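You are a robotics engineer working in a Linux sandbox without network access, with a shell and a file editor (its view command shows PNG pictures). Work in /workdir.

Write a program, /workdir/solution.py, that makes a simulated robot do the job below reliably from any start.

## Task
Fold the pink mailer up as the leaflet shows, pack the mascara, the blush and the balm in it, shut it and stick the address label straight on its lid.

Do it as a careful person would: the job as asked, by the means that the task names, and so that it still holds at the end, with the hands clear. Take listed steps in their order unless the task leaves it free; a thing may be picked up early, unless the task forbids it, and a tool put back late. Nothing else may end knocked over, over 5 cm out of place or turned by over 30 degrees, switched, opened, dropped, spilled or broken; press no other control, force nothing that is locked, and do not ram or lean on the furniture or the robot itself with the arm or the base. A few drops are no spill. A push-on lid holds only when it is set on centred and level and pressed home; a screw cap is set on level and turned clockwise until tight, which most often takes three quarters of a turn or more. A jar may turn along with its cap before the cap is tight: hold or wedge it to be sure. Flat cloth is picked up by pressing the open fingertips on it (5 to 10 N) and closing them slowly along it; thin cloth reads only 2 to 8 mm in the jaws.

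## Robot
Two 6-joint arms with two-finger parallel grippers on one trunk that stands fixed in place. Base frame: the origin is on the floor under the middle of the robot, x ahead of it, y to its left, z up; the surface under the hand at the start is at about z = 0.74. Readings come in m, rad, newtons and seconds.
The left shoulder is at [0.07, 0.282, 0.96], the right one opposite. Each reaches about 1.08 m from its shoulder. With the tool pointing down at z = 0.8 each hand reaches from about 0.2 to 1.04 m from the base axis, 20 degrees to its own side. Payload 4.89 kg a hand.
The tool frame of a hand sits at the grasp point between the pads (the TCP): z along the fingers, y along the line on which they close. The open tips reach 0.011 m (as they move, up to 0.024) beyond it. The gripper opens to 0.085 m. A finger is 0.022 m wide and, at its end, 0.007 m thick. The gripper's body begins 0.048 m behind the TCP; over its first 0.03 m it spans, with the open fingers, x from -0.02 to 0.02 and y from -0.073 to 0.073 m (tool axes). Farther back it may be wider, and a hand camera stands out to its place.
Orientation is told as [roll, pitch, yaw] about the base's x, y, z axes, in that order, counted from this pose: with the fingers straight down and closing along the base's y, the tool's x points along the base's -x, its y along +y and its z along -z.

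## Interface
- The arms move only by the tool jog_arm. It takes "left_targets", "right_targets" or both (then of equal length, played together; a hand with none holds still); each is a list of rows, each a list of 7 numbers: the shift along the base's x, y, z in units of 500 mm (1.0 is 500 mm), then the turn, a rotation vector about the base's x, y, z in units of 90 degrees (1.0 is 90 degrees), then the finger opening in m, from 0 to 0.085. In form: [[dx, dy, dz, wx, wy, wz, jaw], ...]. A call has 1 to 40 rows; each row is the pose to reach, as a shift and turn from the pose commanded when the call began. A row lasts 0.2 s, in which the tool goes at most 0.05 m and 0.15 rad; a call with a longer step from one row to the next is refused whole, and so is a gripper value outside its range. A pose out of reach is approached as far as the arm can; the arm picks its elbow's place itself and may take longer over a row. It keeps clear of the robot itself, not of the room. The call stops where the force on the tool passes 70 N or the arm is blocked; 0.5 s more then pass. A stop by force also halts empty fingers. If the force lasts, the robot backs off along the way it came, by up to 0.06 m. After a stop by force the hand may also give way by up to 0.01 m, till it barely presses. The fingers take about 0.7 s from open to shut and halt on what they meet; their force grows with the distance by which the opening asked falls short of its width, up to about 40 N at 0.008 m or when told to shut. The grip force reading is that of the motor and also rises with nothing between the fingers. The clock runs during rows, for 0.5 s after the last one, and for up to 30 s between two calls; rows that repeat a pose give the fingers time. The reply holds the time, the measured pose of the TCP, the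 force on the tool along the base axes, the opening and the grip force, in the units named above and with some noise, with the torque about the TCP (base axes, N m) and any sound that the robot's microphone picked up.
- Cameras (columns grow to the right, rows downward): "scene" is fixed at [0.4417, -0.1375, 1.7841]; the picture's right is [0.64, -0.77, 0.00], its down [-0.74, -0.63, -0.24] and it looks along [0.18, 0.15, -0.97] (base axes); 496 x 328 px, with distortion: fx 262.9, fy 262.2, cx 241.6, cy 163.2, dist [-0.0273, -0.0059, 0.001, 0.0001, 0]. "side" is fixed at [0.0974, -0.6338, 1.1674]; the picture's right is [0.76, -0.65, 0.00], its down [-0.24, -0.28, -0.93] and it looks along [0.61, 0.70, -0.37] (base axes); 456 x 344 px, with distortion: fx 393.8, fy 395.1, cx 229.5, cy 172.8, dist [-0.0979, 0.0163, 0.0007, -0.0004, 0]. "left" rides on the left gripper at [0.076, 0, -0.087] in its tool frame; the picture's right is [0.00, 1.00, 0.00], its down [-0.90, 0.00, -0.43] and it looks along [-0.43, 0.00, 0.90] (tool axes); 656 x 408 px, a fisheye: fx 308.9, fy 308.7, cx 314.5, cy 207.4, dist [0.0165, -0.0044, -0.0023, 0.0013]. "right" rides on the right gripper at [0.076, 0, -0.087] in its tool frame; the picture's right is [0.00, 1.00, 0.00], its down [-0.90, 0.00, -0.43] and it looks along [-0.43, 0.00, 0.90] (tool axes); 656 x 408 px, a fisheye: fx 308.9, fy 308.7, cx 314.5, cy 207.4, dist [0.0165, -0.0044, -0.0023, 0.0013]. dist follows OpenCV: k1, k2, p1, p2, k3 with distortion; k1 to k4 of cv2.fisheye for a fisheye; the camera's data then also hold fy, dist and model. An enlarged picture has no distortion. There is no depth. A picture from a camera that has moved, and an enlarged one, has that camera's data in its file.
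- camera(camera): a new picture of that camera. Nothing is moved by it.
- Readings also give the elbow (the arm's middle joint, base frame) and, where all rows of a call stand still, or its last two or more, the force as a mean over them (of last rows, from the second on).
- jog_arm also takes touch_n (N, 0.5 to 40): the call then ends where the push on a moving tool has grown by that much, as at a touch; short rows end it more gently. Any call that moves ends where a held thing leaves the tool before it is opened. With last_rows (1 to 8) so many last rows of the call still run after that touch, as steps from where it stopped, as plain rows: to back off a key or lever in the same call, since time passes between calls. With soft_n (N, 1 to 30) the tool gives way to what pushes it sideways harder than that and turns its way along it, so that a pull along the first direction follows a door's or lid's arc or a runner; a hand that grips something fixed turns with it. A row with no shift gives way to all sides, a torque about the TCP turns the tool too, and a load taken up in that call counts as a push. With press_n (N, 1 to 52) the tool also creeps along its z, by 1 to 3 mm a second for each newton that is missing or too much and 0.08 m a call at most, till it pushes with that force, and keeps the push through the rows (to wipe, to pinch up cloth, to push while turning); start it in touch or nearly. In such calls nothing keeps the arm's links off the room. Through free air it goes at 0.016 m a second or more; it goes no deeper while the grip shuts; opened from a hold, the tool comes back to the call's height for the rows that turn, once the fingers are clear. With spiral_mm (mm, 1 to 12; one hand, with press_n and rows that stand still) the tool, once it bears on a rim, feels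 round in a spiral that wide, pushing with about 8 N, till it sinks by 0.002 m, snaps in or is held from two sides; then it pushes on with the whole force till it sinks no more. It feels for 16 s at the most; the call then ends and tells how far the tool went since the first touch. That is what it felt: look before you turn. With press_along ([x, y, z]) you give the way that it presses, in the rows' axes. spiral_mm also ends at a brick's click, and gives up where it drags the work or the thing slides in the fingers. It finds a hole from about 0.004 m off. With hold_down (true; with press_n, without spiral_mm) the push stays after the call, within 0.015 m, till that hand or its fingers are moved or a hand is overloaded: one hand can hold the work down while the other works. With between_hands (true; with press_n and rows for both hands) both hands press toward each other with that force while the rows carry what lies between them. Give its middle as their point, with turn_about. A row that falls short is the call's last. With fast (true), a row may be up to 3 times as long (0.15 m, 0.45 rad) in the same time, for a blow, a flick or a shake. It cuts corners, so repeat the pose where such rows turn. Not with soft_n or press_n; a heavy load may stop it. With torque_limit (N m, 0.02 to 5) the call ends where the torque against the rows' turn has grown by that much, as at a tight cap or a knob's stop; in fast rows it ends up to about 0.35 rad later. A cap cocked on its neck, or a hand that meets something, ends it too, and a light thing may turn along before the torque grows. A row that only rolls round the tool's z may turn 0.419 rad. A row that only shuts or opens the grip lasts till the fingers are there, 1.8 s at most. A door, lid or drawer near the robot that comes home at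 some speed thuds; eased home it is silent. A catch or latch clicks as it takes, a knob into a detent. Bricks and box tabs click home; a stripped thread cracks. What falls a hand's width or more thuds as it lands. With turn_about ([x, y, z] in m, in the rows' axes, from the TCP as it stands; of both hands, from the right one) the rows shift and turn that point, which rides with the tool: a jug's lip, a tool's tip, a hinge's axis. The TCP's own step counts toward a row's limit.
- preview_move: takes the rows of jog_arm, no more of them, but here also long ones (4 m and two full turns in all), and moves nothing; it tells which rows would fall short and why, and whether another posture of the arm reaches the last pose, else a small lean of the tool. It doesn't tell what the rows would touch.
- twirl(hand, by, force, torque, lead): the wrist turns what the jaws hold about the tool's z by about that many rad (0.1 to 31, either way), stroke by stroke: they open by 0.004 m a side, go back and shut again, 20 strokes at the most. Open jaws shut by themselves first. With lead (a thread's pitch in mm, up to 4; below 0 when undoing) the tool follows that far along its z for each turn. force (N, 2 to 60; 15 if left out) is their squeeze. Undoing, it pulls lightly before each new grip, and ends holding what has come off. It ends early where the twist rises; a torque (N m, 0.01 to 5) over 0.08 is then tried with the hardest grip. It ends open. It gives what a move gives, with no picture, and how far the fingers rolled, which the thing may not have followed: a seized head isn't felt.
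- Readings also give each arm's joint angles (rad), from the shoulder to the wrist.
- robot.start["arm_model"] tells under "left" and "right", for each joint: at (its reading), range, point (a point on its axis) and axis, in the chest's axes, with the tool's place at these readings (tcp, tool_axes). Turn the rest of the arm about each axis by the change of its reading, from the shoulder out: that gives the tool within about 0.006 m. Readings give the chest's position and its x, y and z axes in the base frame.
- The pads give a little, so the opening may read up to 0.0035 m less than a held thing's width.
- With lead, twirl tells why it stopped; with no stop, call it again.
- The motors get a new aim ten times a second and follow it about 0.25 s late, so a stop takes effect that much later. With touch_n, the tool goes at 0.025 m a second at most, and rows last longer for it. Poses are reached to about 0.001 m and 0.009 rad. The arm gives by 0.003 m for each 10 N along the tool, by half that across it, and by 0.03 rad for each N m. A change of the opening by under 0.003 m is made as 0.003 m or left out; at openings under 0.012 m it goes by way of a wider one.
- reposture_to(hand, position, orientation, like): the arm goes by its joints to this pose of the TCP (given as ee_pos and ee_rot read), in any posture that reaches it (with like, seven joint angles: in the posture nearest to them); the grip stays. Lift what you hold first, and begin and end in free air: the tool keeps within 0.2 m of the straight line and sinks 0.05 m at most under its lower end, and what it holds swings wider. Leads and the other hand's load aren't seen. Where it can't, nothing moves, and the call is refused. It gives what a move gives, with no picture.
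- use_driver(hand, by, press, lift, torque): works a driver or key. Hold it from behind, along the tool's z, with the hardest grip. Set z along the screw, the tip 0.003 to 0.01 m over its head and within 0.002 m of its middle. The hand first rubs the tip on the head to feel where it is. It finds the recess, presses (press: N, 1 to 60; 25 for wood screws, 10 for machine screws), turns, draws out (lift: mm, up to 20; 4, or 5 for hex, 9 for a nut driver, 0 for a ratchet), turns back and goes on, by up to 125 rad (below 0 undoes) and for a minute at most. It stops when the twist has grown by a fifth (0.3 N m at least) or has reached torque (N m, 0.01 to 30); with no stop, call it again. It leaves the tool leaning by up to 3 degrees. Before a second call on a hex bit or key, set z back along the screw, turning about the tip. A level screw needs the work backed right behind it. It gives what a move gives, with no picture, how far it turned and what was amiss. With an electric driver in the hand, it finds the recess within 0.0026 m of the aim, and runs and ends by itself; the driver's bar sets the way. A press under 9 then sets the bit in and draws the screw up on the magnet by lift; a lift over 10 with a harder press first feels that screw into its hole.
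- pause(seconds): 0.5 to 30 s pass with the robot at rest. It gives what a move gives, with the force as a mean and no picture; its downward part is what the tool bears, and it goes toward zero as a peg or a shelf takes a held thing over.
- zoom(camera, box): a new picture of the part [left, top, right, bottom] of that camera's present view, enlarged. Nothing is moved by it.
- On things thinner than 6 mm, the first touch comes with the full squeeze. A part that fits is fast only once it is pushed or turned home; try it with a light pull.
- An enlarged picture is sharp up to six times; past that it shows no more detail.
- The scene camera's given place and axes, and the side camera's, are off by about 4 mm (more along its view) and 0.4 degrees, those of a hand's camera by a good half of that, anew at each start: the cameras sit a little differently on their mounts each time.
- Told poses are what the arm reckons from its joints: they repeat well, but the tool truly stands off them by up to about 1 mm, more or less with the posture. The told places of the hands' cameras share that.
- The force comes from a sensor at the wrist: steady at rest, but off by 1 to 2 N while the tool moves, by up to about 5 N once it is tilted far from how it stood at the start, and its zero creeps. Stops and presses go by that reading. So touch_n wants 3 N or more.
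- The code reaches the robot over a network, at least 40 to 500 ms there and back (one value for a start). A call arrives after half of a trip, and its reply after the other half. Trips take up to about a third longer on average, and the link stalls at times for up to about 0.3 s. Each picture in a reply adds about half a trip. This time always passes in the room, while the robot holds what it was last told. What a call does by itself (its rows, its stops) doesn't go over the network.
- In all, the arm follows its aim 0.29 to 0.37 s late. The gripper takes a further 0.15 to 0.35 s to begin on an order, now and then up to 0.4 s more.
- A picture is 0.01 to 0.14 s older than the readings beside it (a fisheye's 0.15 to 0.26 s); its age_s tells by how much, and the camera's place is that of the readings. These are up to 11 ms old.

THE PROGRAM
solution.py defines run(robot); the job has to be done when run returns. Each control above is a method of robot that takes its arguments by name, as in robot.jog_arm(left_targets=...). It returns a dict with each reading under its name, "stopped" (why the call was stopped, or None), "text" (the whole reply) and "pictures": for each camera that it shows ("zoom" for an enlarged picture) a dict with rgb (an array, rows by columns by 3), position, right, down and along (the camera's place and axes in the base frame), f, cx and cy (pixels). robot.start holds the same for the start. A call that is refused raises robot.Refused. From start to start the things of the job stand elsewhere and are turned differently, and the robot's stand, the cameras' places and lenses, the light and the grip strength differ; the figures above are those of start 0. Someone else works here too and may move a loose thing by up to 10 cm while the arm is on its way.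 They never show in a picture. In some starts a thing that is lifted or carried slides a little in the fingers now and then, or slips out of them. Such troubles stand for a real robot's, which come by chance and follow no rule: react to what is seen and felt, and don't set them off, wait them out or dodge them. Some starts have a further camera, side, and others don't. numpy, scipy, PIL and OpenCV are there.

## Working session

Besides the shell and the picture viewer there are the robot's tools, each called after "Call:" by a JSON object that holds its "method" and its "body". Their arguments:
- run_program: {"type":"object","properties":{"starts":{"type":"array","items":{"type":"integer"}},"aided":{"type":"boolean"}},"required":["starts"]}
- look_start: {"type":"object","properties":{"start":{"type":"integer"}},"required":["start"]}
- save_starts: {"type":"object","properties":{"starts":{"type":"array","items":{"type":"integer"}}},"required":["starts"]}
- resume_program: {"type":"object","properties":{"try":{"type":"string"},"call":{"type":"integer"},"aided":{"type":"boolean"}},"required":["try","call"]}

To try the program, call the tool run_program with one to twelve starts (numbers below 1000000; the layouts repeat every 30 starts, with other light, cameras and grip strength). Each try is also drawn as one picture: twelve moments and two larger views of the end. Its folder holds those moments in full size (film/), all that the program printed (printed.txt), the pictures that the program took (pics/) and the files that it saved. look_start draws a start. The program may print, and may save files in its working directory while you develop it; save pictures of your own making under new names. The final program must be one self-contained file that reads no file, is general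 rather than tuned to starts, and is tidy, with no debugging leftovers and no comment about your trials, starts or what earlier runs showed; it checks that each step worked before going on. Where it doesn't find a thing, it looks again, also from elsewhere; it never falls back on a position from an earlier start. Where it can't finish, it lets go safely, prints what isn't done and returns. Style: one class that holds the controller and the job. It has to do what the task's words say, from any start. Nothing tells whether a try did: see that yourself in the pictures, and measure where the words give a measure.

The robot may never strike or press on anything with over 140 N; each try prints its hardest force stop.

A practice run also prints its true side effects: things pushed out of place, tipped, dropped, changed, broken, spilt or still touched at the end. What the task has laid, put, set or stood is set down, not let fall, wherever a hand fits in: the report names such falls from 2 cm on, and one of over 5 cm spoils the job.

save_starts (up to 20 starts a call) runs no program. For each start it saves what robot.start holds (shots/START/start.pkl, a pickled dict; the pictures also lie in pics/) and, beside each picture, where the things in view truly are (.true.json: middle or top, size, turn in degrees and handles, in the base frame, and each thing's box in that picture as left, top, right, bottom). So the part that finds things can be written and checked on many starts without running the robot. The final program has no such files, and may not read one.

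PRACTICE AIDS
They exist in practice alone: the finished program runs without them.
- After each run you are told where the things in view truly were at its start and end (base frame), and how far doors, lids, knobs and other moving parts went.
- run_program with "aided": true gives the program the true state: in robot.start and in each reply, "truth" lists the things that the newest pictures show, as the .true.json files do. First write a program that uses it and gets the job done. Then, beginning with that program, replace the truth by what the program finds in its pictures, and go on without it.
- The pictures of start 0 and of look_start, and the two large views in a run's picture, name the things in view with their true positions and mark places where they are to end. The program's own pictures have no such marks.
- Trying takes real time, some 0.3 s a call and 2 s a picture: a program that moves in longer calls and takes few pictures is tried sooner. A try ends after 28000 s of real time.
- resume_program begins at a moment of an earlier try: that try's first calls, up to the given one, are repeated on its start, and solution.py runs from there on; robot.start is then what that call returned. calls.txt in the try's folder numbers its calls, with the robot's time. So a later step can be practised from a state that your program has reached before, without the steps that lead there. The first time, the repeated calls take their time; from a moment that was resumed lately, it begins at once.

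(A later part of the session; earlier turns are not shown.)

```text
truly, at the start (base frame, m): pink mailer middle [0.625, 0.084, 0.741], turned -151.0 degrees; mascara middle [0.763, 0.361, 0.749], turned -84.0 degrees; pink mailer inside top [0.627, 0.08, 0.743], turned -151.0 degrees; blush middle [0.465, 0.253, 0.748], turned -10.0 degrees; balm middle [0.513, -0.349, 0.748], turned 111.0 degrees; address label middle [0.743, -0.282, 0.815], turned -74.0 degrees; label feeder middle [0.776, -0.272, 0.777], turned -74.0 degrees; pink mailer tuck flap middle [0.758, -0.154, 0.741], turned to -0.0 degrees (shut 90.0, open 0.0); pink mailer left front ear middle [0.692, 0.226, 0.741], turned to -0.0 degrees (shut 90.0, open 0.0); pink mailer right lid wing middle [0.615, -0.134, 0.741], turned to 0.0 degrees (shut 90.0, open 0.0); pink mailer lid middle [0.715, -0.078, 0.741], turned to -0.0 degrees (shut 90.0, open 0.0); pink mailer front wall middle [0.58, 0.165, 0.741], turned to 0.0 degrees (shut 90.0, open 0.0); pink mailer left wall top middle [0.774, 0.166, 0.741], turned to 0.0 degrees (shut 90.0, open 0.0); pink mailer left outer wall middle [0.743, 0.149, 0.741], turned to 0.0 degrees (shut 90.0, open 0.0); pink mailer left inner wall middle [0.804, 0.183, 0.741], turned to 0.0 degrees (shut 90.0, open 0.0); pink mailer left lid wing middle [0.816, -0.022, 0.741], turned to 0.0 degrees (shut 90.0, open 0.0)
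truly, at the end (base frame, m): pink mailer middle [0.639, 0.018, 0.741], turned -89.0 degrees; mascara middle [0.641, 0.076, 0.752], turned 1.0 degrees; pink mailer inside top [0.643, 0.018, 0.743], turned -89.0 degrees; blush middle [0.645, 0.021, 0.751], turned -1.0 degrees; balm middle [0.622, -0.034, 0.751], turned 113.0 degrees; address label middle [0.642, 0.016, 0.804], turned -90.0 degrees; pink mailer right wall top middle [0.64, -0.082, 0.805], turned to 88.7 degrees (shut 90.0, open 0.0); pink mailer left wall top middle [0.638, 0.118, 0.805], turned to 87.4 degrees (shut 90.0, open 0.0); pink mailer right outer wall middle [0.64, -0.086, 0.773], turned to 89.6 degrees (shut 90.0, open 0.0); pink mailer right lid wing middle [0.641, -0.074, 0.779], turned to 89.0 degrees (shut 90.0, open 0.0); label feeder middle [0.776, -0.273, 0.777], turned -74.0 degrees; pink mailer left outer wall middle [0.638, 0.122, 0.773], turned to 89.6 degrees (shut 90.0, open 0.0); pink mailer right inner wall middle [0.64, -0.078, 0.774], turned to 90.6 degrees (shut 90.0, open 0.0); pink mailer left lid wing middle [0.639, 0.11, 0.779], turned to 89.0 degrees (shut 90.0, open 0.0); pink mailer right front ear middle [0.606, -0.083, 0.772], turned to 89.5 degrees (shut 90.0, open 0.0); pink mailer right back ear middle [0.674, -0.082, 0.771], turned to 89.5 degrees (shut 90.0, open 0.0)
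truly, parts that move: pink mailer tuck flap turns from 90 (shut) to 0 (open) degrees: -0 at the start, -0 to 126.5 on the way, 88.1 at the end; pink mailer left front ear turns from 90 (shut) to 0 (open) degrees: -0 at the start, -0.2 to 141.6 on the way, 89.5 at the end; pink mailer right lid wing turns from 90 (shut) to 0 (open) degrees: 0 at the start, 0 to 99.5 on the way, 89 at the end; pink mailer lid turns from 90 (shut) to 0 (open) degrees: -0 at the start, -49.6 to 91.5 on the way, 91.5 at the end; pink mailer front wall turns from 90 (shut) to 0 (open) degrees: 0 at the start, 0 to 134.2 on the way, 89.3 at the end; pink mailer left wall top turns from 90 (shut) to 0 (open) degrees: 0 at the start, -0.1 to 98.8 on the way, 87.4 at the end; pink mailer left outer wall turns from 90 (shut) to 0 (open) degrees: 0 at the start, 0 to 102.2 on the way, 89.6 at the end; pink mailer left inner wall turns from 90 (shut) to 0 (open) degrees: 0 at the start, 0 to 110.1 on the way, 92 at the end
Could not pack the mascara: stopped in row 19 (left hand): the held thing left the tool; the commanded pose is now the measured one
calls 370 t=806 real 1214s M639,18,-89 Tflap=88 LWtop=87 LIwall=92

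start 2: the program ran to its end; ended at 903 s after 373 calls; force stops 1, the hardest at 70 N; side effects: none; picture: runs/079_start2/film.png
truly, at the start (base frame, m): pink mailer middle [0.604, 0.098, 0.741], turned 149.0 degrees; mascara middle [0.673, 0.441, 0.749], turned 66.0 degrees; pink mailer inside top [0.602, 0.095, 0.743], turned 149.0 degrees; blush middle [0.529, 0.327, 0.748], turned -167.0 degrees; balm middle [0.536, -0.313, 0.748], turned 31.0 degrees; address label middle [0.728, -0.235, 0.815], turned -77.0 degrees; pink mailer left lid wing middle [0.607, -0.12, 0.741], turned to 0.0 degrees (shut 90.0, open 0.0); pink mailer lid middle [0.509, -0.059, 0.741], turned to -0.0 degrees (shut 90.0, open 0.0); pink mailer tuck flap middle [0.463, -0.135, 0.741], turned to -0.0 degrees (shut 90.0, open 0.0); pink mailer left back ear middle [0.666, -0.046, 0.741], turned to 0.0 degrees (shut 90.0, open 0.0); pink mailer back wall middle [0.556, 0.019, 0.741], turned to -0.0 degrees (shut 90.0, open 0.0); pink mailer right lid wing middle [0.409, -0.001, 0.741], turned to 0.0 degrees (shut 90.0, open 0.0); pink mailer right front ear middle [0.542, 0.243, 0.741], turned to -0.0 degrees (shut 90.0, open 0.0); label feeder middle [0.762, -0.227, 0.777], turned -77.0 degrees; pink mailer left outer wall middle [0.719, 0.029, 0.741], turned to 0.0 degrees (shut 90.0, open 0.0); pink mailer right back ear middle [0.447, 0.086, 0.741], turned to 0.0 degrees (shut 90.0, open 0.0)
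truly, at the end (base frame, m): pink mailer middle [0.639, 0.057, 0.741], turned -90.0 degrees; mascara middle [0.64, 0.117, 0.752], turned -1.0 degrees; pink mailer inside top [0.643, 0.057, 0.743], turned -90.0 degrees; blush middle [0.645, 0.058, 0.751], turned 179.0 degrees; balm middle [0.62, 0.006, 0.751], turned 29.0 degrees; address label middle [0.642, 0.056, 0.804], turned -90.0 degrees; pink mailer right wall top middle [0.639, -0.043, 0.805], turned to 87.5 degrees (shut 90.0, open 0.0); pink mailer left wall top middle [0.64, 0.158, 0.805], turned to 85.9 degrees (shut 90.0, open 0.0); label feeder middle [0.762, -0.227, 0.777], turned -77.0 degrees; pink mailer right outer wall middle [0.639, -0.046, 0.773], turned to 89.6 degrees (shut 90.0, open 0.0); pink mailer right lid wing middle [0.639, -0.035, 0.779], turned to 89.0 degrees (shut 90.0, open 0.0); pink mailer right inner wall middle [0.639, -0.039, 0.774], turned to 91.9 degrees (shut 90.0, open 0.0); pink mailer left outer wall middle [0.64, 0.161, 0.773], turned to 89.6 degrees (shut 90.0, open 0.0); pink mailer left lid wing middle [0.641, 0.15, 0.779], turned to 89.0 degrees (shut 90.0, open 0.0); pink mailer right back ear middle [0.672, -0.043, 0.771], turned to 89.5 degrees (shut 90.0, open 0.0); pink mailer right front ear middle [0.604, -0.043, 0.772], turned to 89.5 degrees (shut 90.0, open 0.0)
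truly, parts that move: pink mailer left lid wing turns from 90 (shut) to 0 (open) degrees: 0 at the start, 0 to 99.4 on the way, 89 at the end; pink mailer lid turns from 90 (shut) to 0 (open) degrees: -0 at the start, -49.2 to 91.5 on the way, 91.5 at the end; pink mailer tuck flap turns from 90 (shut) to 0 (open) degrees: -0 at the start, -0 to 126.1 on the way, 88.1 at the end; pink mailer left back ear turns from 90 (shut) to 0 (open) degrees: 0 at the start, -0.9 to 139.4 on the way, 89.6 at the end; pink mailer back wall turns from 90 (shut) to 0 (open) degrees: -0 at the start, -0.4 to 91.2 on the way, 90.7 at the end; pink mailer right lid wing turns from 90 (shut) to 0 (open) degrees: 0 at the start, -0.1 to 99.5 on the way, 89 at the end; pink mailer right front ear turns from 90 (shut) to 0 (open) degrees: -0 at the start, -1.1 to 138.6 on the way, 89.5 at the end; pink mailer left outer wall turns from 90 (shut) to 0 (open) degrees: 0 at the start, 0 to 101.9 on the way, 89.6 at the end
Could not make room for the mailer: stopped in row 6 (left hand): the held thing left the tool; the commanded pose is now the measured one
Could not lock the left side wall: stopped in row 11 (left hand): the force on the tool passed its limit at 70 N (the readings are from after the stop); the commanded pose is now the measured one
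calls 373 t=903 real 1377s M639,57,-90 Tflap=88 LWtop=86 LIwall=93 RWtop=88 RIwall=92

start 5: the program ran to its end; ended at 813 s after 369 calls; force stops 0; side effects: none; picture: runs/079_start5/film.png
truly, at the start (base frame, m): pink mailer middle [0.664, 0.093, 0.741], turned 65.0 degrees; mascara middle [0.514, 0.38, 0.749], turned -153.0 degrees; pink mailer inside top [0.66, 0.095, 0.743], turned 65.0 degrees; blush middle [0.653, 0.372, 0.748], turned -147.0 degrees; balm middle [0.458, -0.151, 0.748], turned -155.0 degrees; address label middle [0.681, -0.284, 0.815], turned -86.0 degrees; pink mailer right inner wall middle [0.751, 0.278, 0.741], turned to 0.0 degrees (shut 90.0, open 0.0); pink mailer right wall top middle [0.736, 0.247, 0.741], turned to 0.0 degrees (shut 90.0, open 0.0); pink mailer right back ear middle [0.635, 0.248, 0.741], turned to 0.0 degrees (shut 90.0, open 0.0); pink mailer right outer wall middle [0.721, 0.215, 0.741], turned to 0.0 degrees (shut 90.0, open 0.0); label feeder middle [0.716, -0.281, 0.777], turned -86.0 degrees; pink mailer right lid wing middle [0.545, 0.277, 0.741], turned to 0.0 degrees (shut 90.0, open 0.0); pink mailer right front ear middle [0.801, 0.17, 0.741], turned to -0.0 degrees (shut 90.0, open 0.0); pink mailer left inner wall middle [0.577, -0.091, 0.741], turned to 0.0 degrees (shut 90.0, open 0.0); pink mailer back wall middle [0.58, 0.133, 0.741], turned to -0.0 degrees (shut 90.0, open 0.0); pink mailer left front ear middle [0.693, -0.061, 0.741], turned to -0.0 degrees (shut 90.0, open 0.0)
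truly, at the end (base frame, m): pink mailer middle [0.639, 0.027, 0.741], turned -90.0 degrees; mascara middle [0.642, 0.085, 0.752], turned 180.0 degrees; pink mailer inside top [0.643, 0.027, 0.743], turned -90.0 degrees; blush middle [0.646, 0.028, 0.751], turned 179.0 degrees; balm middle [0.622, -0.03, 0.751], turned -153.0 degrees; address label middle [0.642, 0.026, 0.804], turned -90.0 degrees; pink mailer right wall top middle [0.639, -0.073, 0.805], turned to 88.1 degrees (shut 90.0, open 0.0); pink mailer left wall top middle [0.638, 0.127, 0.805], turned to 85.2 degrees (shut 90.0, open 0.0); label feeder middle [0.716, -0.281, 0.777], turned -86.0 degrees; pink mailer right outer wall middle [0.639, -0.077, 0.773], turned to 89.6 degrees (shut 90.0, open 0.0); pink mailer right lid wing middle [0.639, -0.066, 0.779], turned to 89.0 degrees (shut 90.0, open 0.0); pink mailer right inner wall middle [0.639, -0.07, 0.774], turned to 91.3 degrees (shut 90.0, open 0.0); pink mailer left outer wall middle [0.638, 0.13, 0.773], turned to 89.6 degrees (shut 90.0, open 0.0); pink mailer left lid wing middle [0.639, 0.119, 0.779], turned to 89.0 degrees (shut 90.0, open 0.0); pink mailer right front ear middle [0.604, -0.073, 0.772], turned to 89.5 degrees (shut 90.0, open 0.0); pink mailer right back ear middle [0.672, -0.073, 0.771], turned to 89.5 degrees (shut 90.0, open 0.0)
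truly, parts that move: pink mailer right inner wall turns from 90 (shut) to 0 (open) degrees: 0 at the start, 0 to 110.6 on the way, 91.3 at the end; pink mailer right wall top turns from 90 (shut) to 0 (open) degrees: 0 at the start, -0.1 to 99.3 on the way, 88.1 at the end; pink mailer right back ear turns from 90 (shut) to 0 (open) degrees: 0 at the start, -0.9 to 136.7 on the way, 89.5 at the end; pink mailer right outer wall turns from 90 (shut) to 0 (open) degrees: 0 at the start, 0 to 90.4 on the way, 89.6 at the end; pink mailer right lid wing turns from 90 (shut) to 0 (open) degrees: 0 at the start, -0.1 to 99.1 on the way, 89 at the end; pink mailer right front ear turns from 90 (shut) to 0 (open) degrees: -0 at the start, -0.8 to 137.8 on the way, 89.5 at the end; pink mailer left inner wall turns from 90 (shut) to 0 (open) degrees: 0 at the start, 0 to 109.8 on the way, 94.2 at the end; pink mailer back wall turns from 90 (shut) to 0 (open) degrees: -0 at the start, -0.4 to 91.2 on the way, 90.7 at the end
calls 369 t=813 real 1255s M639,27,-90 Tflap=88 LWtop=85 LIwall=94 RWtop=88

start 19: the program ran to its end; ended at 896 s after 358 calls; force stops 2, the hardest at 70 N; side effects: none; picture: runs/079_start19/film.png
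truly, at the start (base frame, m): pink mailer middle [0.576, 0.08, 0.741], turned -110.0 degrees; mascara middle [0.752, 0.288, 0.749], turned -107.0 degrees; pink mailer inside top [0.58, 0.078, 0.743], turned -110.0 degrees; blush middle [0.836, 0.269, 0.748], turned -91.0 degrees; balm middle [0.534, -0.28, 0.748], turned 15.0 degrees; address label middle [0.686, -0.251, 0.815], turned -110.0 degrees; pink mailer left inner wall middle [0.648, 0.271, 0.741], turned to 0.0 degrees (shut 90.0, open 0.0); pink mailer right inner wall middle [0.505, -0.112, 0.741], turned to 0.0 degrees (shut 90.0, open 0.0); pink mailer left wall top middle [0.636, 0.239, 0.741], turned to 0.0 degrees (shut 90.0, open 0.0); pink mailer right wall top middle [0.517, -0.08, 0.741], turned to 0.0 degrees (shut 90.0, open 0.0); pink mailer left front ear middle [0.535, 0.231, 0.741], turned to -0.0 degrees (shut 90.0, open 0.0); pink mailer right outer wall middle [0.529, -0.047, 0.741], turned to 0.0 degrees (shut 90.0, open 0.0); pink mailer right back ear middle [0.618, -0.072, 0.741], turned to 0.0 degrees (shut 90.0, open 0.0); pink mailer left outer wall middle [0.624, 0.206, 0.741], turned to 0.0 degrees (shut 90.0, open 0.0); label feeder middle [0.719, -0.263, 0.777], turned -110.0 degrees; pink mailer right front ear middle [0.446, -0.008, 0.741], turned to -0.0 degrees (shut 90.0, open 0.0)
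truly, at the end (base frame, m): pink mailer middle [0.636, 0.081, 0.741], turned -90.0 degrees; mascara middle [0.638, 0.14, 0.752], turned -180.0 degrees; pink mailer inside top [0.64, 0.081, 0.743], turned -90.0 degrees; blush middle [0.643, 0.085, 0.751], turned 0.0 degrees; balm middle [0.619, 0.026, 0.751], turned 14.0 degrees; address label middle [0.639, 0.08, 0.804], turned -90.0 degrees; pink mailer left wall top middle [0.635, 0.181, 0.805], turned to 86.9 degrees (shut 90.0, open 0.0); pink mailer right wall top middle [0.636, -0.019, 0.805], turned to 88.9 degrees (shut 90.0, open 0.0); label feeder middle [0.719, -0.263, 0.777], turned -110.0 degrees; pink mailer left outer wall middle [0.635, 0.185, 0.773], turned to 89.6 degrees (shut 90.0, open 0.0); pink mailer left lid wing middle [0.636, 0.173, 0.779], turned to 89.0 degrees (shut 90.0, open 0.0); pink mailer right outer wall middle [0.636, -0.023, 0.773], turned to 89.6 degrees (shut 90.0, open 0.0); pink mailer right lid wing middle [0.636, -0.011, 0.779], turned to 89.0 degrees (shut 90.0, open 0.0); pink mailer left inner wall middle [0.635, 0.177, 0.774], turned to 92.4 degrees (shut 90.0, open 0.0); pink mailer right inner wall middle [0.636, -0.015, 0.774], turned to 90.5 degrees (shut 90.0, open 0.0); pink mailer left back ear middle [0.669, 0.181, 0.771], turned to 89.5 degrees (shut 90.0, open 0.0)
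truly, parts that move: pink mailer left inner wall turns from 90 (shut) to 0 (open) degrees: 0 at the start, 0 to 109.8 on the way, 92.4 at the end; pink mailer right inner wall turns from 90 (shut) to 0 (open) degrees: 0 at the start, 0 to 108.2 on the way, 90.5 at the end; pink mailer left wall top turns from 90 (shut) to 0 (open) degrees: 0 at the start, 0 to 88.7 on the way, 86.9 at the end; pink mailer right wall top turns from 90 (shut) to 0 (open) degrees: 0 at the start, 0 to 99.6 on the way, 88.9 at the end; pink mailer left front ear turns from 90 (shut) to 0 (open) degrees: -0 at the start, -0.7 to 140.8 on the way, 89.5 at the end; pink mailer right outer wall turns from 90 (shut) to 0 (open) degrees: 0 at the start, 0 to 90.4 on the way, 89.6 at the end; pink mailer right back ear turns from 90 (shut) to 0 (open) degrees: 0 at the start, -0.8 to 134.6 on the way, 89.5 at the end; pink mailer left outer wall turns from 90 (shut) to 0 (open) degrees: 0 at the start, 0 to 101.8 on the way, 89.6 at the end
Could not lock the left side wall: stopped in row 3 (left hand): the force on the tool passed its limit at 70 N (the readings are from after the stop); the commanded pose is now the measured one
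Could not lock the left side wall: stopped in row 8 (left hand): the force on the tool passed its limit at 70 N (the readings are from after the stop); the commanded pose is now the measured one
calls 358 t=895 real 1325s M636,81,-90 Tflap=88 LWtop=87 LIwall=92
```

```bash
cd /workdir && for s in 2 19; do echo "== $s"; grep -n "edge" runs/079_start$s/log.txt | head -2; grep -n -B8 -A8 "STOP.*limit" runs/079_start$s/log.txt | cut -c1-260; done; cat tmp/dry.py
```

```text
== 2
17:## edge 399.1195619201437 work_y 60
197-184 jog_arm t=458 view_mailer:511<look:529 L[-115,52,290] F[0,0,-1] w84.7 g0 R[114,48,290] F[0,0,-1] w85.1 g0 | M419,59,-89 Fwall=60 Bwall=57 LFear=74 LBear=73 LLwing=17 LOwall=40 RFear=72 RBear=71
198-## look share 0.94 at [418.4, 59.7, 270.8] err -0.6,0.7,-0.2 Fwall 58/60 Bwall 57/57 LFear 77/74 LBear 71/73 LLwing 16/17 LOwall 41/40 RFear 72/72 RBear 71/71 ROwall 41/0
199-## look share 0.94 at [418.4, 59.7, 270.8] err -0.6,0.7,-0.2 Fwall 58/60 Bwall 57/57 LFear 75/74 LBear 71/73 LLwing 16/17 LOwall 41/40 RFear 72/72 RBear 71/71 ROwall 41/0
200-## STEP lock the left side wall call 186
201-187 jog_arm t=464 make_way:286<slide:786 L[-239,86,303] F[1,0,-1] w84.7 g0 R[241,78,304] F[0,0,0] w85.1 g0 | M419,59,-89 Fwall=60 Bwall=57 LFear=74 LBear=73 LLwing=17 LOwall=40 RFear=72 RBear=71
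202-188 jog_arm t=466 slide:787<bring:804 L[-68,5,150] F[0,1,0] w0.0 g35 R[68,5,150] F[0,0,0] w0.0 g31 | M419,59,-89 Fwall=60 Bwall=57 LFear=74 LBear=73 LLwing=17 LOwall=40 RFear=72 RBear=71
203-189 jog_arm t=468 slide:788<bring:804 L[-68,6,10] F[-1,1,0] w0.0 g35 R[67,5,10] F[0,0,0] w0.0 g32 | M419,59,-89 Fwall=60 Bwall=57 LFear=74 LBear=73 LLwing=17 LOwall=40 RFear=72 RBear=71 ROwall=40
204-190 jog_arm t=470 slide:789<bring:804 L[-68,6,3] F[-2,-1,11] w0.0 g34 R[67,5,3] F[1,-2,9] w0.0 g32 | M419,59,-89 Fwall=60 Bwall=57 LFear=74 LBear=73 LLwing=17 LOwall=40 RFear=72 RBear=71 ROwall=40
205:191 jog_arm t=473 slide:791<bring:804 L[-68,75,5] F[0,1,2] w9.2 g3 R[69,73,3] F[-1,0,0] w0.0 g31 STOP stopped in row 11 (left hand): the force on the tool passed its limit at 70 N (the readings are from after the | M490,59,-90 Fwall=60 Bwall=57 LFear=73 LB
206-192 jog_arm t=475 back_off:296 L[-69,76,4] F[-2,1,3] w0.0 g0 R[81,72,71] F[0,0,-1] w0.0 g32 | M490,59,-90 Fwall=60 Bwall=57 LFear=73 LBear=73 LLwing=17 LOwall=38 RFear=72 RBear=71 ROwall=38
207-193 jog_arm t=477 back_off:296 L[-81,76,72] F[0,0,-1] w0.0 g0 | M490,59,-90 Fwall=60 Bwall=57 LFear=73 LBear=73 LLwing=17 LOwall=38 RFear=72 RBear=71 ROwall=38
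208-194 jog_arm t=479 rise:280<back_off:300 L[-81,75,266] F[-1,1,-1] w0.0 g0 | M490,59,-90 Fwall=60 Bwall=57 LFear=73 LBear=73 LLwing=17 LOwall=38 RFear=72 RBear=71 ROwall=38
209-195 jog_arm t=481 rise:280<back_off:300 R[81,71,267] F[0,0,-1] w0.0 g32 | M490,59,-90 Fwall=60 Bwall=57 LFear=73 LBear=73 LLwing=17 LOwall=38 RFear=72 RBear=71 ROwall=38
210-196 jog_arm t=483 make_way:286<back_off:303 L[-239,85,290] F[0,0,-1] w0.0 g0 R[241,78,291] F[0,0,-1] w0.0 g32 | M490,59,-90 Fwall=60 Bwall=57 LFear=73 LBear=73 LLwing=17 LOwall=38 RFear=72 RBear=71 ROwall=38
211-197 jog_arm t=487 view_mailer:511<look:529 L[-115,52,290] F[0,0,-1] w85.1 g0 R[115,48,291] F[0,0,-1] w85.1 g0 | M490,59,-90 Fwall=60 Bwall=57 LFear=73 LBear=73 LLwing=17 LOwall=38 RFear=72 RBear=71 ROwall=38
212-## look share 0.08 at [422.8, 59.0, 271.4] err -67.2,0.0,1.4 Fwall 58/60 Bwall 57/57 LFear 75/73 LBear 71/73 LLwing 16/17 LOwall 39/38 RFear 72/72 RBear 71/71 ROwall 38/38
213-## look share 0.23 at [448.6, 53.1, 269.8] err -41.4,-5.9,-0.2 Fwall 99/60 Bwall 27/57 lid -11/-0 Tflap 11/1 LFear 91/73 LBear 1/73 LLwing 49/17 LOwall 78/38 LWtop 104/1 LIwall 53/1 RFear 72/72 RBear 3/71 RLwing 37/0 ROwall 20/38 RWtop 39/1 RIwall -1/1
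== 19
16:## edge 450.5309812184922 work_y 80
167-152 jog_arm t=392 view_mailer:511<look:529 L[-116,49,290] F[0,0,0] w85.3 g0 R[115,51,289] F[0,0,0] w85.3 g0 | M469,79,-90 Fwall=60 Bwall=57 LFear=74 LBear=72 LLwing=17 LOwall=40 RFear=72 RBear=71
168-## look share 0.91 at [469.1, 79.8, -90.5] err 0.1,0.8,-0.5 Fwall 58/60 Bwall 58/57 LFear 75/74 LBear 67/72 LLwing 15/17 LOwall 41/40 RFear 72/72 RBear 68/71 ROwall 42/0
169-## look share 0.91 at [469.1, 79.8, -90.5] err 0.1,0.8,-0.5 Fwall 58/60 Bwall 58/57 LFear 75/74 LBear 67/72 LLwing 15/17 LOwall 41/40 RFear 72/72 RBear 68/71 ROwall 42/0
170-## STEP lock the left side wall call 154
171-155 jog_arm t=398 make_way:286<slide:786 L[-241,29,303] F[0,0,0] w85.3 g0 R[239,32,303] F[0,0,0] w85.3 g0 | M469,79,-90 Fwall=60 Bwall=57 LFear=74 LBear=72 LLwing=17 LOwall=40 RFear=72 RBear=71 ROwall=41
172-156 jog_arm t=401 slide:787<bring:804 L[-69,4,150] F[0,0,1] w0.0 g21 R[68,4,149] F[-1,0,0] w0.0 g16 | M469,79,-90 Fwall=60 Bwall=57 LFear=74 LBear=72 LLwing=17 LOwall=40 RFear=72 RBear=71 ROwall=41
173-157 jog_arm t=403 slide:788<bring:804 L[-69,4,10] F[0,0,0] w0.0 g21 R[68,5,10] F[-2,1,0] w0.0 g15 | M469,79,-90 Fwall=60 Bwall=57 LFear=74 LBear=72 LLwing=17 LOwall=40 RFear=72 RBear=71 ROwall=41
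174-158 jog_arm t=405 slide:789<bring:804 L[-69,5,3] F[0,-2,11] w0.0 g21 R[68,5,3] F[1,-2,10] w0.0 g15 | M469,79,-90 Fwall=60 Bwall=57 LFear=74 LBear=72 LLwing=17 LOwall=40 RFear=72 RBear=71 ROwall=41
175:159 jog_arm t=406 slide:791<bring:804 L[-69,10,4] F[1,0,2] w10.0 g0 R[68,9,4] F[-2,1,0] w0.0 g16 STOP stopped in row 3 (left hand): the force on the tool passed its limit at 70 N (the readings are from after the  | M476,80,-90 Fwall=60 Bwall=57 LFear=74 LB
176-160 jog_arm t=408 back_off:296 L[-69,9,4] F[-1,0,3] w0.0 g0 R[80,9,73] F[-1,1,-1] w0.0 g15 | M476,80,-90 Fwall=60 Bwall=57 LFear=74 LBear=72 LLwing=17 LOwall=40 RFear=72 RBear=71 ROwall=40
177-161 jog_arm t=411 back_off:296 L[-81,9,72] F[0,0,0] w0.0 g0 | M476,80,-90 Fwall=60 Bwall=57 LFear=74 LBear=72 LLwing=17 LOwall=40 RFear=72 RBear=71 ROwall=40
178-162 jog_arm t=412 rise:280<back_off:300 L[-81,9,267] F[0,0,0] w0.0 g0 | M476,80,-90 Fwall=60 Bwall=57 LFear=74 LBear=72 LLwing=17 LOwall=40 RFear=72 RBear=71 ROwall=40
179-163 jog_arm t=414 rise:280<back_off:300 R[80,9,266] F[-1,1,-1] w0.0 g16 | M476,80,-90 Fwall=60 Bwall=57 LFear=74 LBear=72 LLwing=17 LOwall=40 RFear=72 RBear=71 ROwall=40
180-164 jog_arm t=416 make_way:286<back_off:303 L[-241,29,290] F[0,0,0] w0.0 g0 R[239,33,289] F[0,0,0] w0.0 g15 | M476,80,-90 Fwall=60 Bwall=57 LFear=74 LBear=72 LLwing=17 LOwall=40 RFear=72 RBear=71 ROwall=40
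181-165 jog_arm t=420 view_mailer:511<look:529 L[-115,49,290] F[-1,0,0] w84.8 g0 R[115,51,290] F[-1,0,-1] w85.3 g0 | M476,80,-90 Fwall=60 Bwall=57 LFear=74 LBear=72 LLwing=17 LOwall=40 RFear=72 RBear=71 ROwall=40
182-## look share 0.94 at [476.5, 81.2, -90.1] err 0.5,1.2,-0.1 Fwall 58/60 Bwall 58/57 LFear 77/74 LBear 67/72 LLwing 16/17 LOwall 41/40 RFear 72/72 RBear 70/71 ROwall 41/40
183-## STEP lock the left side wall call 167
184-168 jog_arm t=426 make_way:286<slide:786 L[-239,22,303] F[0,0,0] w84.8 g0 R[241,23,303] F[0,0,-1] w85.3 g0 | M476,80,-90 Fwall=60 Bwall=57 LFear=74 LBear=72 LLwing=17 LOwall=40 RFear=72 RBear=71 ROwall=40
185-169 jog_arm t=428 slide:787<bring:804 L[-68,4,150] F[0,0,0] w0.0 g19 R[68,5,150] F[0,1,0] w0.0 g19 | M476,80,-90 Fwall=60 Bwall=57 LFear=74 LBear=72 LLwing=17 LOwall=40 RFear=72 RBear=71 ROwall=40
186-170 jog_arm t=430 slide:788<bring:804 L[-68,4,10] F[0,0,0] w0.0 g19 R[68,5,10] F[-1,0,0] w0.0 g19 | M476,80,-90 Fwall=60 Bwall=57 LFear=74 LBear=72 LLwing=17 LOwall=40 RFear=72 RBear=71 ROwall=40
187-171 jog_arm t=432 slide:789<bring:804 L[-68,5,3] F[-1,-2,11] w0.0 g19 R[68,5,3] F[0,-2,9] w0.0 g19 | M476,80,-90 Fwall=60 Bwall=57 LFear=74 LBear=72 LLwing=17 LOwall=40 RFear=72 RBear=71 ROwall=40
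188:172 jog_arm t=434 slide:791<bring:804 L[-68,43,4] F[-3,-1,5] w4.3 g2 R[69,43,4] F[-1,0,0] w0.0 g18 STOP stopped in row 8 (left hand): the force on the tool passed its limit at 70 N (the readings are from after the  | M519,81,-89 Fwall=60 Bwall=57 LFear=73 
189-173 jog_arm t=436 back_off:296 R[81,44,73] F[0,0,0] w0.0 g19 | M519,80,-89 Fwall=60 Bwall=57 LFear=73 LBear=72 LLwing=17 LOwall=38 RFear=72 RBear=70 ROwall=39
190-174 jog_arm t=439 back_off:296 L[-80,43,72] F[0,0,0] w0.0 g0 | M519,80,-89 Fwall=60 Bwall=57 LFear=73 LBear=72 LLwing=17 LOwall=38 RFear=72 RBear=70 ROwall=39
191-175 jog_arm t=441 rise:280<back_off:300 L[-80,43,266] F[0,0,0] w0.0 g0 | M519,80,-89 Fwall=60 Bwall=57 LFear=73 LBear=72 LLwing=17 LOwall=38 RFear=72 RBear=70 ROwall=39
192-176 jog_arm t=443 rise:280<back_off:300 R[82,44,265] F[-2,0,-1] w0.0 g19 | M519,80,-89 Fwall=60 Bwall=57 LFear=73 LBear=72 LLwing=17 LOwall=38 RFear=72 RBear=70 ROwall=39
193-177 jog_arm t=444 make_way:286<back_off:303 L[-239,23,290] F[-1,0,0] w0.0 g0 R[241,24,289] F[0,0,-1] w0.0 g20 | M519,80,-89 Fwall=60 Bwall=57 LFear=73 LBear=72 LLwing=17 LOwall=38 RFear=72 RBear=70 ROwall=39
194-178 jog_arm t=448 view_mailer:511<look:529 L[-115,50,290] F[-1,0,0] w85.3 g0 R[115,51,290] F[0,0,0] w85.3 g0 | M519,80,-89 Fwall=60 Bwall=57 LFear=73 LBear=72 LLwing=17 LOwall=38 RFear=72 RBear=70 ROwall=39
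195-## look share 0.23 at [509.5, 81.0, -89.7] err -9.5,1.0,-0.7 Fwall 67/60 Bwall 55/57 LFear 79/73 LBear 68/72 LLwing 15/17 LOwall 39/38 RFear 73/72 RBear 68/70 ROwall 39/39
196-## look share 0.92 at [519.0, 81.4, -89.6] err 0.0,1.4,-0.6 Fwall 59/60 Bwall 57/57 lid 1/0 Tflap 3/1 LFear 77/73 LBear 70/72 LLwing 17/17 LOwall 40/38 RFear 72/72 RBear 72/70 ROwall 39/39
"""dry run of the steps on an ideal robot; gives IK of all rows"""
import sys,glob; sys.path.insert(0,'/workdir/tmp')
from arm import *
exec(''.join(open(f).read() for f in sorted(glob.glob('/workdir/src/*.py'))))
import traceback
class R0: start=S; Refused=KeyError
class Dry(MailerJob):
    def __init__(s,edge,wy):
        super().__init__(R0); s.table_edge=edge; s.work_y=wy; s.rec=[]; s.places['mailer']=np.array([edge+100.,wy,-90]); s.clicks=4; s.w=0
        s.aim={h:s.pose((g*240,0,HIGH))[:2] for h,g in SIDE.items()}
    def measured(s,h): return s.aim[h] if hasattr(s,'aim') else super().measured(h)
    def load(s,h): return 13
    def width(s,h): return 9
    def fingertip(s,h): return np.zeros(3)
    def look(s): pass
    def bring(s,x,slack=1):
        s.slide(np.array([x,s.work_y,-90.])); s.places['mailer']=np.array([x,s.work_y,-90.])
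    def move(s,paths,step=40,swing=.13,**k):
        paths={h:p if isinstance(p,list) else [p] for h,p in paths.items()}
        fr=[f for f in traceback.extract_stack()[::-1] if f.name not in('move','grip')][0]
        for h,rows in s.rows(paths,40,.13).items():
            for p,a,j in rows: s.rec.append((h,fr.name,fr.lineno,p,a))
            s.aim[h]=rows[-1][:2]; s.jaw[h]=rows[-1][2]
        return False
def steps(j):
    j.fold_front_wall(); j.raise_back_wall(); j.fold_back_wall(); j.fold_ears('right'); j.fold_ears('left'); j.raise_flap('left'); j.raise_flap('right')
    j.lock_side('left'); j.lock_side('right'); j.crease_tuck(); j.shut_lid(); j.smooth_label()
def solve(j,hand):
    q=None; out=[]
    for h,n,l,p,a in j.rec:
        if h!=hand: continue
        q,e=ik(h,p/1000,a,None if q is None else q.copy()); out.append((n,l,q.copy(),e,*fk(h,q)[2:]))
    return out
if __name__=='__main__':
    np.set_printoptions(precision=3,suppress=True,linewidth=200)
    edge,wy=map(float,sys.argv[1:3]); j=Dry(edge,wy); steps(j); best={}
    for n,l,q,e,pts,axs in solve(j,'left'):
        y=pts[3:,1].max()
        if y>best.get((n,l),(0,))[0]: best[n,l]=(y,e,pts[3:],axs[3:])
    for k,v in sorted(best.items(),key=lambda kv:-kv[1][0])[:9]: print(k,round(v[0],3),round(v[1],4),v[2][:,1],v[2][1],v[3][1])
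```

View /workdir/runs/079_start19/film.png

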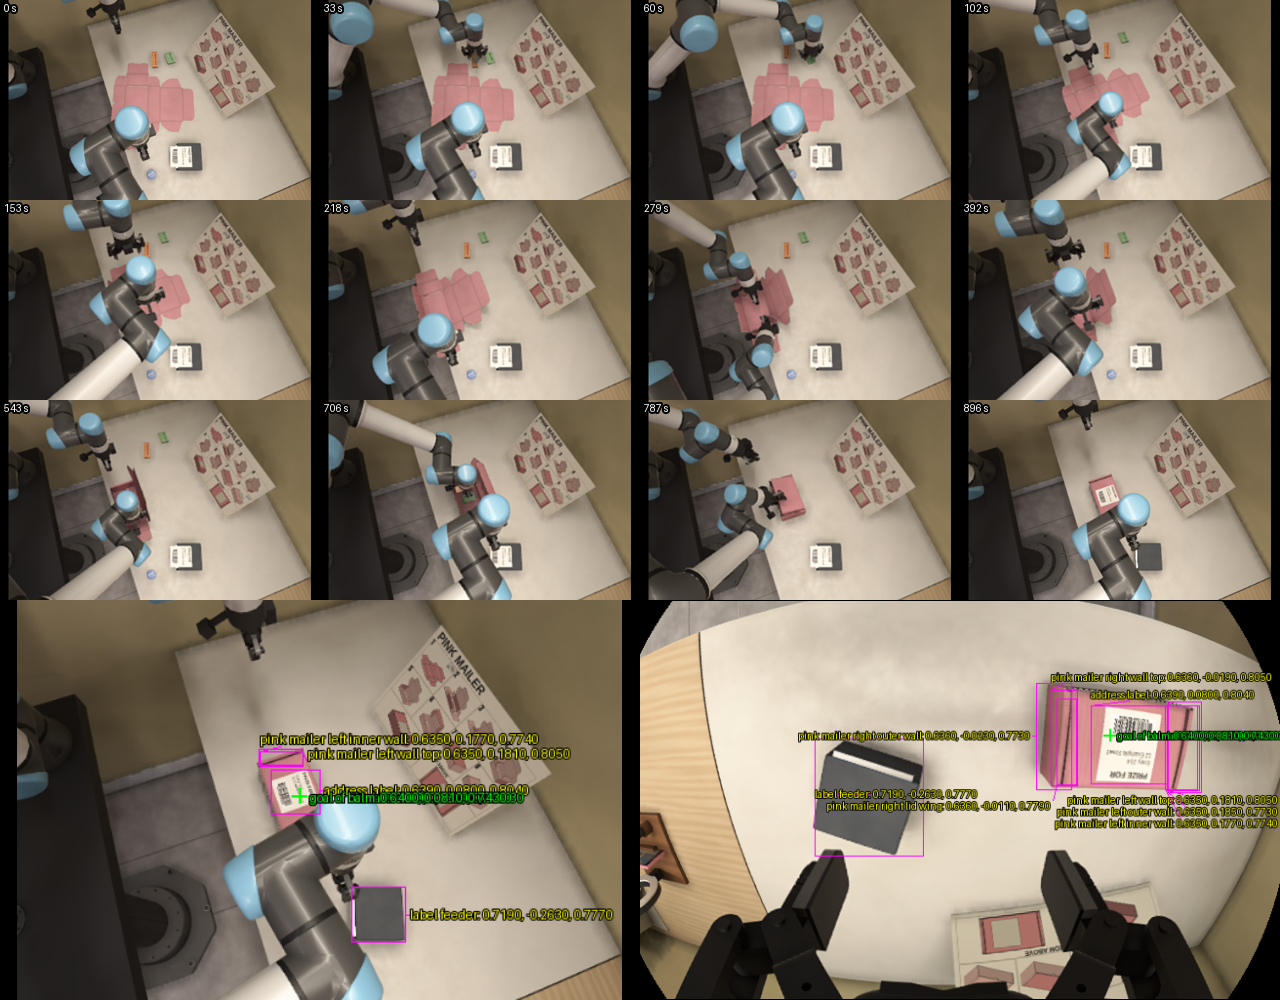

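```bash
cd /workdir && cat tmp/x.py; ls runs/079_start19 | head -50; sed -n 155,162p runs/079_start19/calls.txt | cut -c1-600; grep -B4 "STOP.*limit" runs/074_start23/log.txt | cut -c1-220; grep -n "radius" tmp/src_074/d_layout.py
```

```text
"""x.py RUN STATECALL CALL exp.py : build an experiment that starts at CALL with the state saved at STATECALL"""
import sys,glob
run,sc,call,exp=sys.argv[1:5]
src=''.join(open(f).read() for f in sorted(glob.glob('/workdir/src/*.py')))
state=open(f'/workdir/runs/{run}/state_{sc}.pkl','rb').read()
src+=f"\nSTATE={state!r}\nFIRST=''\nLAST=''\nCALL0={call}\n"+open('/workdir/tmp/dev.py').read()+'''
def run(robot):
    spy=Spy(robot); j=spy.job=Dev(spy); st=pickle.loads(STATE)[1]
    for k in('aim','jaw'): st.pop(k)
    vars(j).update(st)
    def see(*cams):
        for c in cams: spy.camera(camera=c)
        j.say('see',spy.n,spy.folds())
    try: exp(j,see)
    except Exception: traceback.print_exc(); print(traceback.format_exc()[-600:])
'''+open(exp).read()
compile(src,'s','exec'); open('/workdir/solution.py','w').write(src)
calls.txt
film
film.png
held.png
log.txt
pics
printed.txt
solution.py
state_0.pkl
state_108.pkl
state_121.pkl
state_13.pkl
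state_134.pkl
state_144.pkl
state_154.pkl
state_167.pkl
state_180.pkl
state_216.pkl
state_237.pkl
state_252.pkl
state_267.pkl
state_282.pkl
state_296.pkl
state_312.pkl
state_335.pkl
state_39.pkl
state_70.pkl
state_96.pkl
155 398.3 s jog_arm
156 401.1 s jog_arm
157 403.1 s jog_arm
158 404.9 s jog_arm
159 406.3 s jog_arm
160 408.4 s jog_arm
161 410.6 s jog_arm
162 412.5 s jog_arm
165 jog_arm t=395 make_way:284<slide:727 L[-240,78,303] F[0,0,0] w84.8 g0 R[240,81,303] F[0,0,0] w85.3 g0 | M421,31,-91 Fwall=60 Bwall=57 LFear=74 LBear=72 LLwing=17 LOwall=40 RFear=71 RBear=72
166 jog_arm t=397 slide:728<bring:745 L[-53,5,151] F[-1,-1,1] w0.0 g22 R[52,5,150] F[0,0,0] w0.0 g23 | M421,31,-91 Fwall=60 Bwall=57 LFear=74 LBear=72 LLwing=17 LOwall=40 RFear=71 RBear=72
167 jog_arm t=399 slide:729<bring:745 L[-52,5,11] F[0,-1,1] w0.0 g22 R[52,5,10] F[0,-1,0] w0.0 g23 | M421,31,-91 Fwall=60 Bwall=57 LFear=74 LBear=72 LLwing=17 LOwall=40 RFear=71 RBear=72 ROwall=40
168 jog_arm t=400 slide:730<bring:745 L[-52,5,4] F[-1,-2,8] w0.0 g22 R[52,5,4] F[1,-3,9] w0.0 g23 | M421,31,-91 Fwall=60 Bwall=57 LFear=74 LBear=72 LLwing=17 LOwall=40 RFear=71 RBear=72 ROwall=40
169 jog_arm t=403 slide:732<bring:745 L[-53,42,4] F[0,0,2] w0.0 g22 R[52,42,5] F[1,-2,2] w0.0 g0 STOP stopped in row 8 (right hand): the force on the tool passed its limit at 70 N (the readings are from after the | M461,
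35:        radius = np.hypot(*ITEMS[name][:2]) / 2
36:        return np.min([self.sweep().query(points)[0] - radius - 10,
37:                       np.abs(points[..., 1] - self.work_y) - radius - 195,
105:        pivot, radius, lean = (PIVOT, 125, 8) if flat else (12 * Y, 170, 15)
107:            pivot, radius, lean = 5 * Y, 52, 20
116:            return {hand: self.pose((sign * radius, 0, z), lean=(OUTWARD[hand], lean), jaw=0, place=frame)
```

```bash
cd /workdir && for d in runs/079_start* runs/074_start*; do echo -n "$d: "; awk '/STEP lock the left/{f=1} f&&/slide:79[01]|slide:7[0-9][0-9]/{c++; if(c==4){print; exit}}' $d/log.txt | cut -c1-170; done; grep -l "STOP.*limit" runs/0[67]*/log.txt
```

```text
runs/079_start0: 126 jog_arm t=306 slide:789<bring:804 L[-68,5,3] F[-1,-2,10] w0.0 g32 R[68,5,3] F[1,-2,9] w0.0 g30 | M467,28,-90 Fwall=60 Bwall=57 LFear=73 LBear=71 LLwing=17 LOwall=40 R
runs/079_start10: 177 jog_arm t=395 slide:789<bring:804 L[-68,5,3] F[-1,-2,10] w0.0 g31 R[68,6,3] F[1,-2,10] w0.0 g36 | M418,19,-90 Fwall=60 Bwall=56 LFear=73 LBear=72 LLwing=17 LOwall=40 
runs/079_start13: 166 jog_arm t=394 slide:789<bring:804 L[-69,4,3] F[-1,-2,11] w0.0 g23 R[68,6,3] F[2,-3,11] w0.0 g15 | M421,51,-91 Fwall=60 Bwall=56 LFear=74 LBear=72 LLwing=17 LOwall=40 
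runs/079_start14: 161 jog_arm t=390 slide:789<bring:804 L[-68,5,4] F[-1,-2,10] w0.0 g19 R[68,6,3] F[1,-2,10] w0.0 g24 | M518,18,-90 Fwall=60 Bwall=56 LFear=73 LBear=72 LLwing=16 LOwall=40 
runs/079_start18: 146 jog_arm t=364 slide:789<bring:804 L[-68,5,3] F[-3,-3,10] w0.0 g22 R[69,5,3] F[2,-2,13] w0.0 g31 | M518,18,-90 Fwall=60 Bwall=57 LFear=73 LBear=72 LLwing=16 LOwall=40 
runs/079_start19: 158 jog_arm t=405 slide:789<bring:804 L[-69,5,3] F[0,-2,11] w0.0 g21 R[68,5,3] F[1,-2,10] w0.0 g15 | M469,79,-90 Fwall=60 Bwall=57 LFear=74 LBear=72 LLwing=17 LOwall=40 R
runs/079_start2: 190 jog_arm t=470 slide:789<bring:804 L[-68,6,3] F[-2,-1,11] w0.0 g34 R[67,5,3] F[1,-2,9] w0.0 g32 | M419,59,-89 Fwall=60 Bwall=57 LFear=74 LBear=73 LLwing=17 LOwall=40 R
runs/079_start25: 178 jog_arm t=401 slide:789<bring:804 L[-68,5,3] F[-1,-4,10] w0.0 g22 R[68,5,3] F[1,-3,10] w0.0 g25 | M420,19,-90 Fwall=58 Bwall=56 LFear=73 LBear=72 LLwing=17 LOwall=40 
runs/079_start3: 190 jog_arm t=463 slide:789<bring:804 L[-68,4,3] F[0,-2,12] w0.0 g32 R[68,6,3] F[2,-2,11] w0.0 g32 | M422,21,-91 Fwall=61 Bwall=57 LFear=73 LBear=73 LLwing=17 LOwall=40 R
runs/079_start5: 196 jog_arm t=443 slide:789<bring:804 L[-68,6,3] F[-1,-2,9] w0.0 g24 R[68,6,3] F[1,-2,9] w0.0 g24 | M420,31,-91 Fwall=60 Bwall=56 LFear=73 LBear=72 LLwing=16 LOwall=40 RF
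runs/079_start8: 176 jog_arm t=424 slide:789<bring:804 L[-68,6,3] F[-1,-3,10] w0.0 g32 R[69,6,2] F[1,-1,8] w0.0 g31 | M518,17,-90 Fwall=60 Bwall=56 LFear=73 LBear=72 LLwing=16 LOwall=40 R
runs/079_start9: 171 jog_arm t=380 slide:789<bring:804 L[-68,5,3] F[-1,-3,11] w0.0 g12 R[68,5,3] F[1,-2,9] w0.0 g17 | M419,19,-90 Fwall=59 Bwall=56 LFear=73 LBear=72 LLwing=16 LOwall=40 R
runs/074_start11: 190 jog_arm t=425 slide:730<bring:745 L[-52,5,3] F[-1,-2,8] w0.0 g25 R[51,6,3] F[0,-2,7] w0.0 g24 | M518,18,-90 Fwall=60 Bwall=56 LFear=73 LBear=71 LLwing=17 LOwall=40 RF
runs/074_start16: 171 jog_arm t=406 slide:730<bring:745 L[-52,5,3] F[-1,-2,7] w0.0 g19 R[52,5,3] F[0,-1,8] w0.0 g19 | M468,19,-90 Fwall=60 Bwall=56 LFear=74 LBear=72 LLwing=17 LOwall=40 RF
runs/074_start17: 177 jog_arm t=451 slide:730<bring:745 L[-52,5,3] F[-1,-2,10] w0.0 g16 R[52,5,3] F[2,-1,8] w0.0 g12 | M419,40,-90 Fwall=60 Bwall=56 LFear=74 LBear=73 LLwing=17 LOwall=40 R
runs/074_start18: runs/074_start20: 171 jog_arm t=416 slide:730<bring:745 L[-52,5,3] F[0,-2,7] w0.0 g29 R[52,5,3] F[-1,-3,8] w0.0 g27 | M517,39,-90 Fwall=60 Bwall=57 LFear=74 LBear=72 LLwing=17 LOwall=40 RF
runs/074_start21: 200 jog_arm t=455 slide:730<bring:745 L[-52,5,3] F[-1,-2,11] w0.0 g22 R[52,5,3] F[1,-1,8] w0.0 g22 | M421,20,-90 Fwall=59 Bwall=56 LFear=73 LBear=73 LLwing=17 LOwall=40 R
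runs/074_start22: 177 jog_arm t=401 slide:730<bring:745 L[-52,5,3] F[-1,-3,11] w0.0 g20 R[53,5,4] F[0,-2,7] w0.0 g18 | M517,18,-90 Fwall=60 Bwall=55 LFear=72 LBear=72 LLwing=17 LOwall=40 R
runs/074_start23: 168 jog_arm t=400 slide:730<bring:745 L[-52,5,4] F[-1,-2,8] w0.0 g22 R[52,5,4] F[1,-3,9] w0.0 g23 | M421,31,-91 Fwall=60 Bwall=57 LFear=74 LBear=72 LLwing=17 LOwall=40 RF
runs/074_start24: 141 jog_arm t=325 slide:730<bring:745 L[-52,5,3] F[-1,-2,8] w0.0 g17 R[52,5,3] F[1,-2,9] w0.0 g17 | M519,19,-90 Fwall=59 Bwall=57 LFear=73 LBear=71 LLwing=17 LOwall=40 RF
runs/074_start26: 151 jog_arm t=350 slide:730<bring:745 L[-51,5,3] F[-1,-1,8] w0.0 g29 R[52,5,4] F[0,-1,9] w0.0 g29 | M467,19,-91 Fwall=60 Bwall=56 LFear=73 LBear=72 LLwing=17 LOwall=40 RF
runs/074_start27: 130 jog_arm t=300 slide:730<bring:745 L[-52,5,3] F[-2,-2,10] w0.0 g31 R[52,5,3] F[0,-2,9] w0.0 g31 | M517,19,-91 Fwall=59 Bwall=56 LFear=73 LBear=71 LLwing=17 LOwall=41 R
runs/074_start28: 187 jog_arm t=422 slide:730<bring:745 L[-52,5,3] F[0,-1,10] w0.0 g22 R[52,5,3] F[0,-2,8] w0.0 g24 | M420,21,-91 Fwall=60 Bwall=56 LFear=74 LBear=72 LLwing=18 LOwall=40 RF
runs/063_start3/log.txt
runs/073_start9/log.txt
runs/074_start23/log.txt
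runs/079_start19/log.txt
runs/079_start2/log.txt
```

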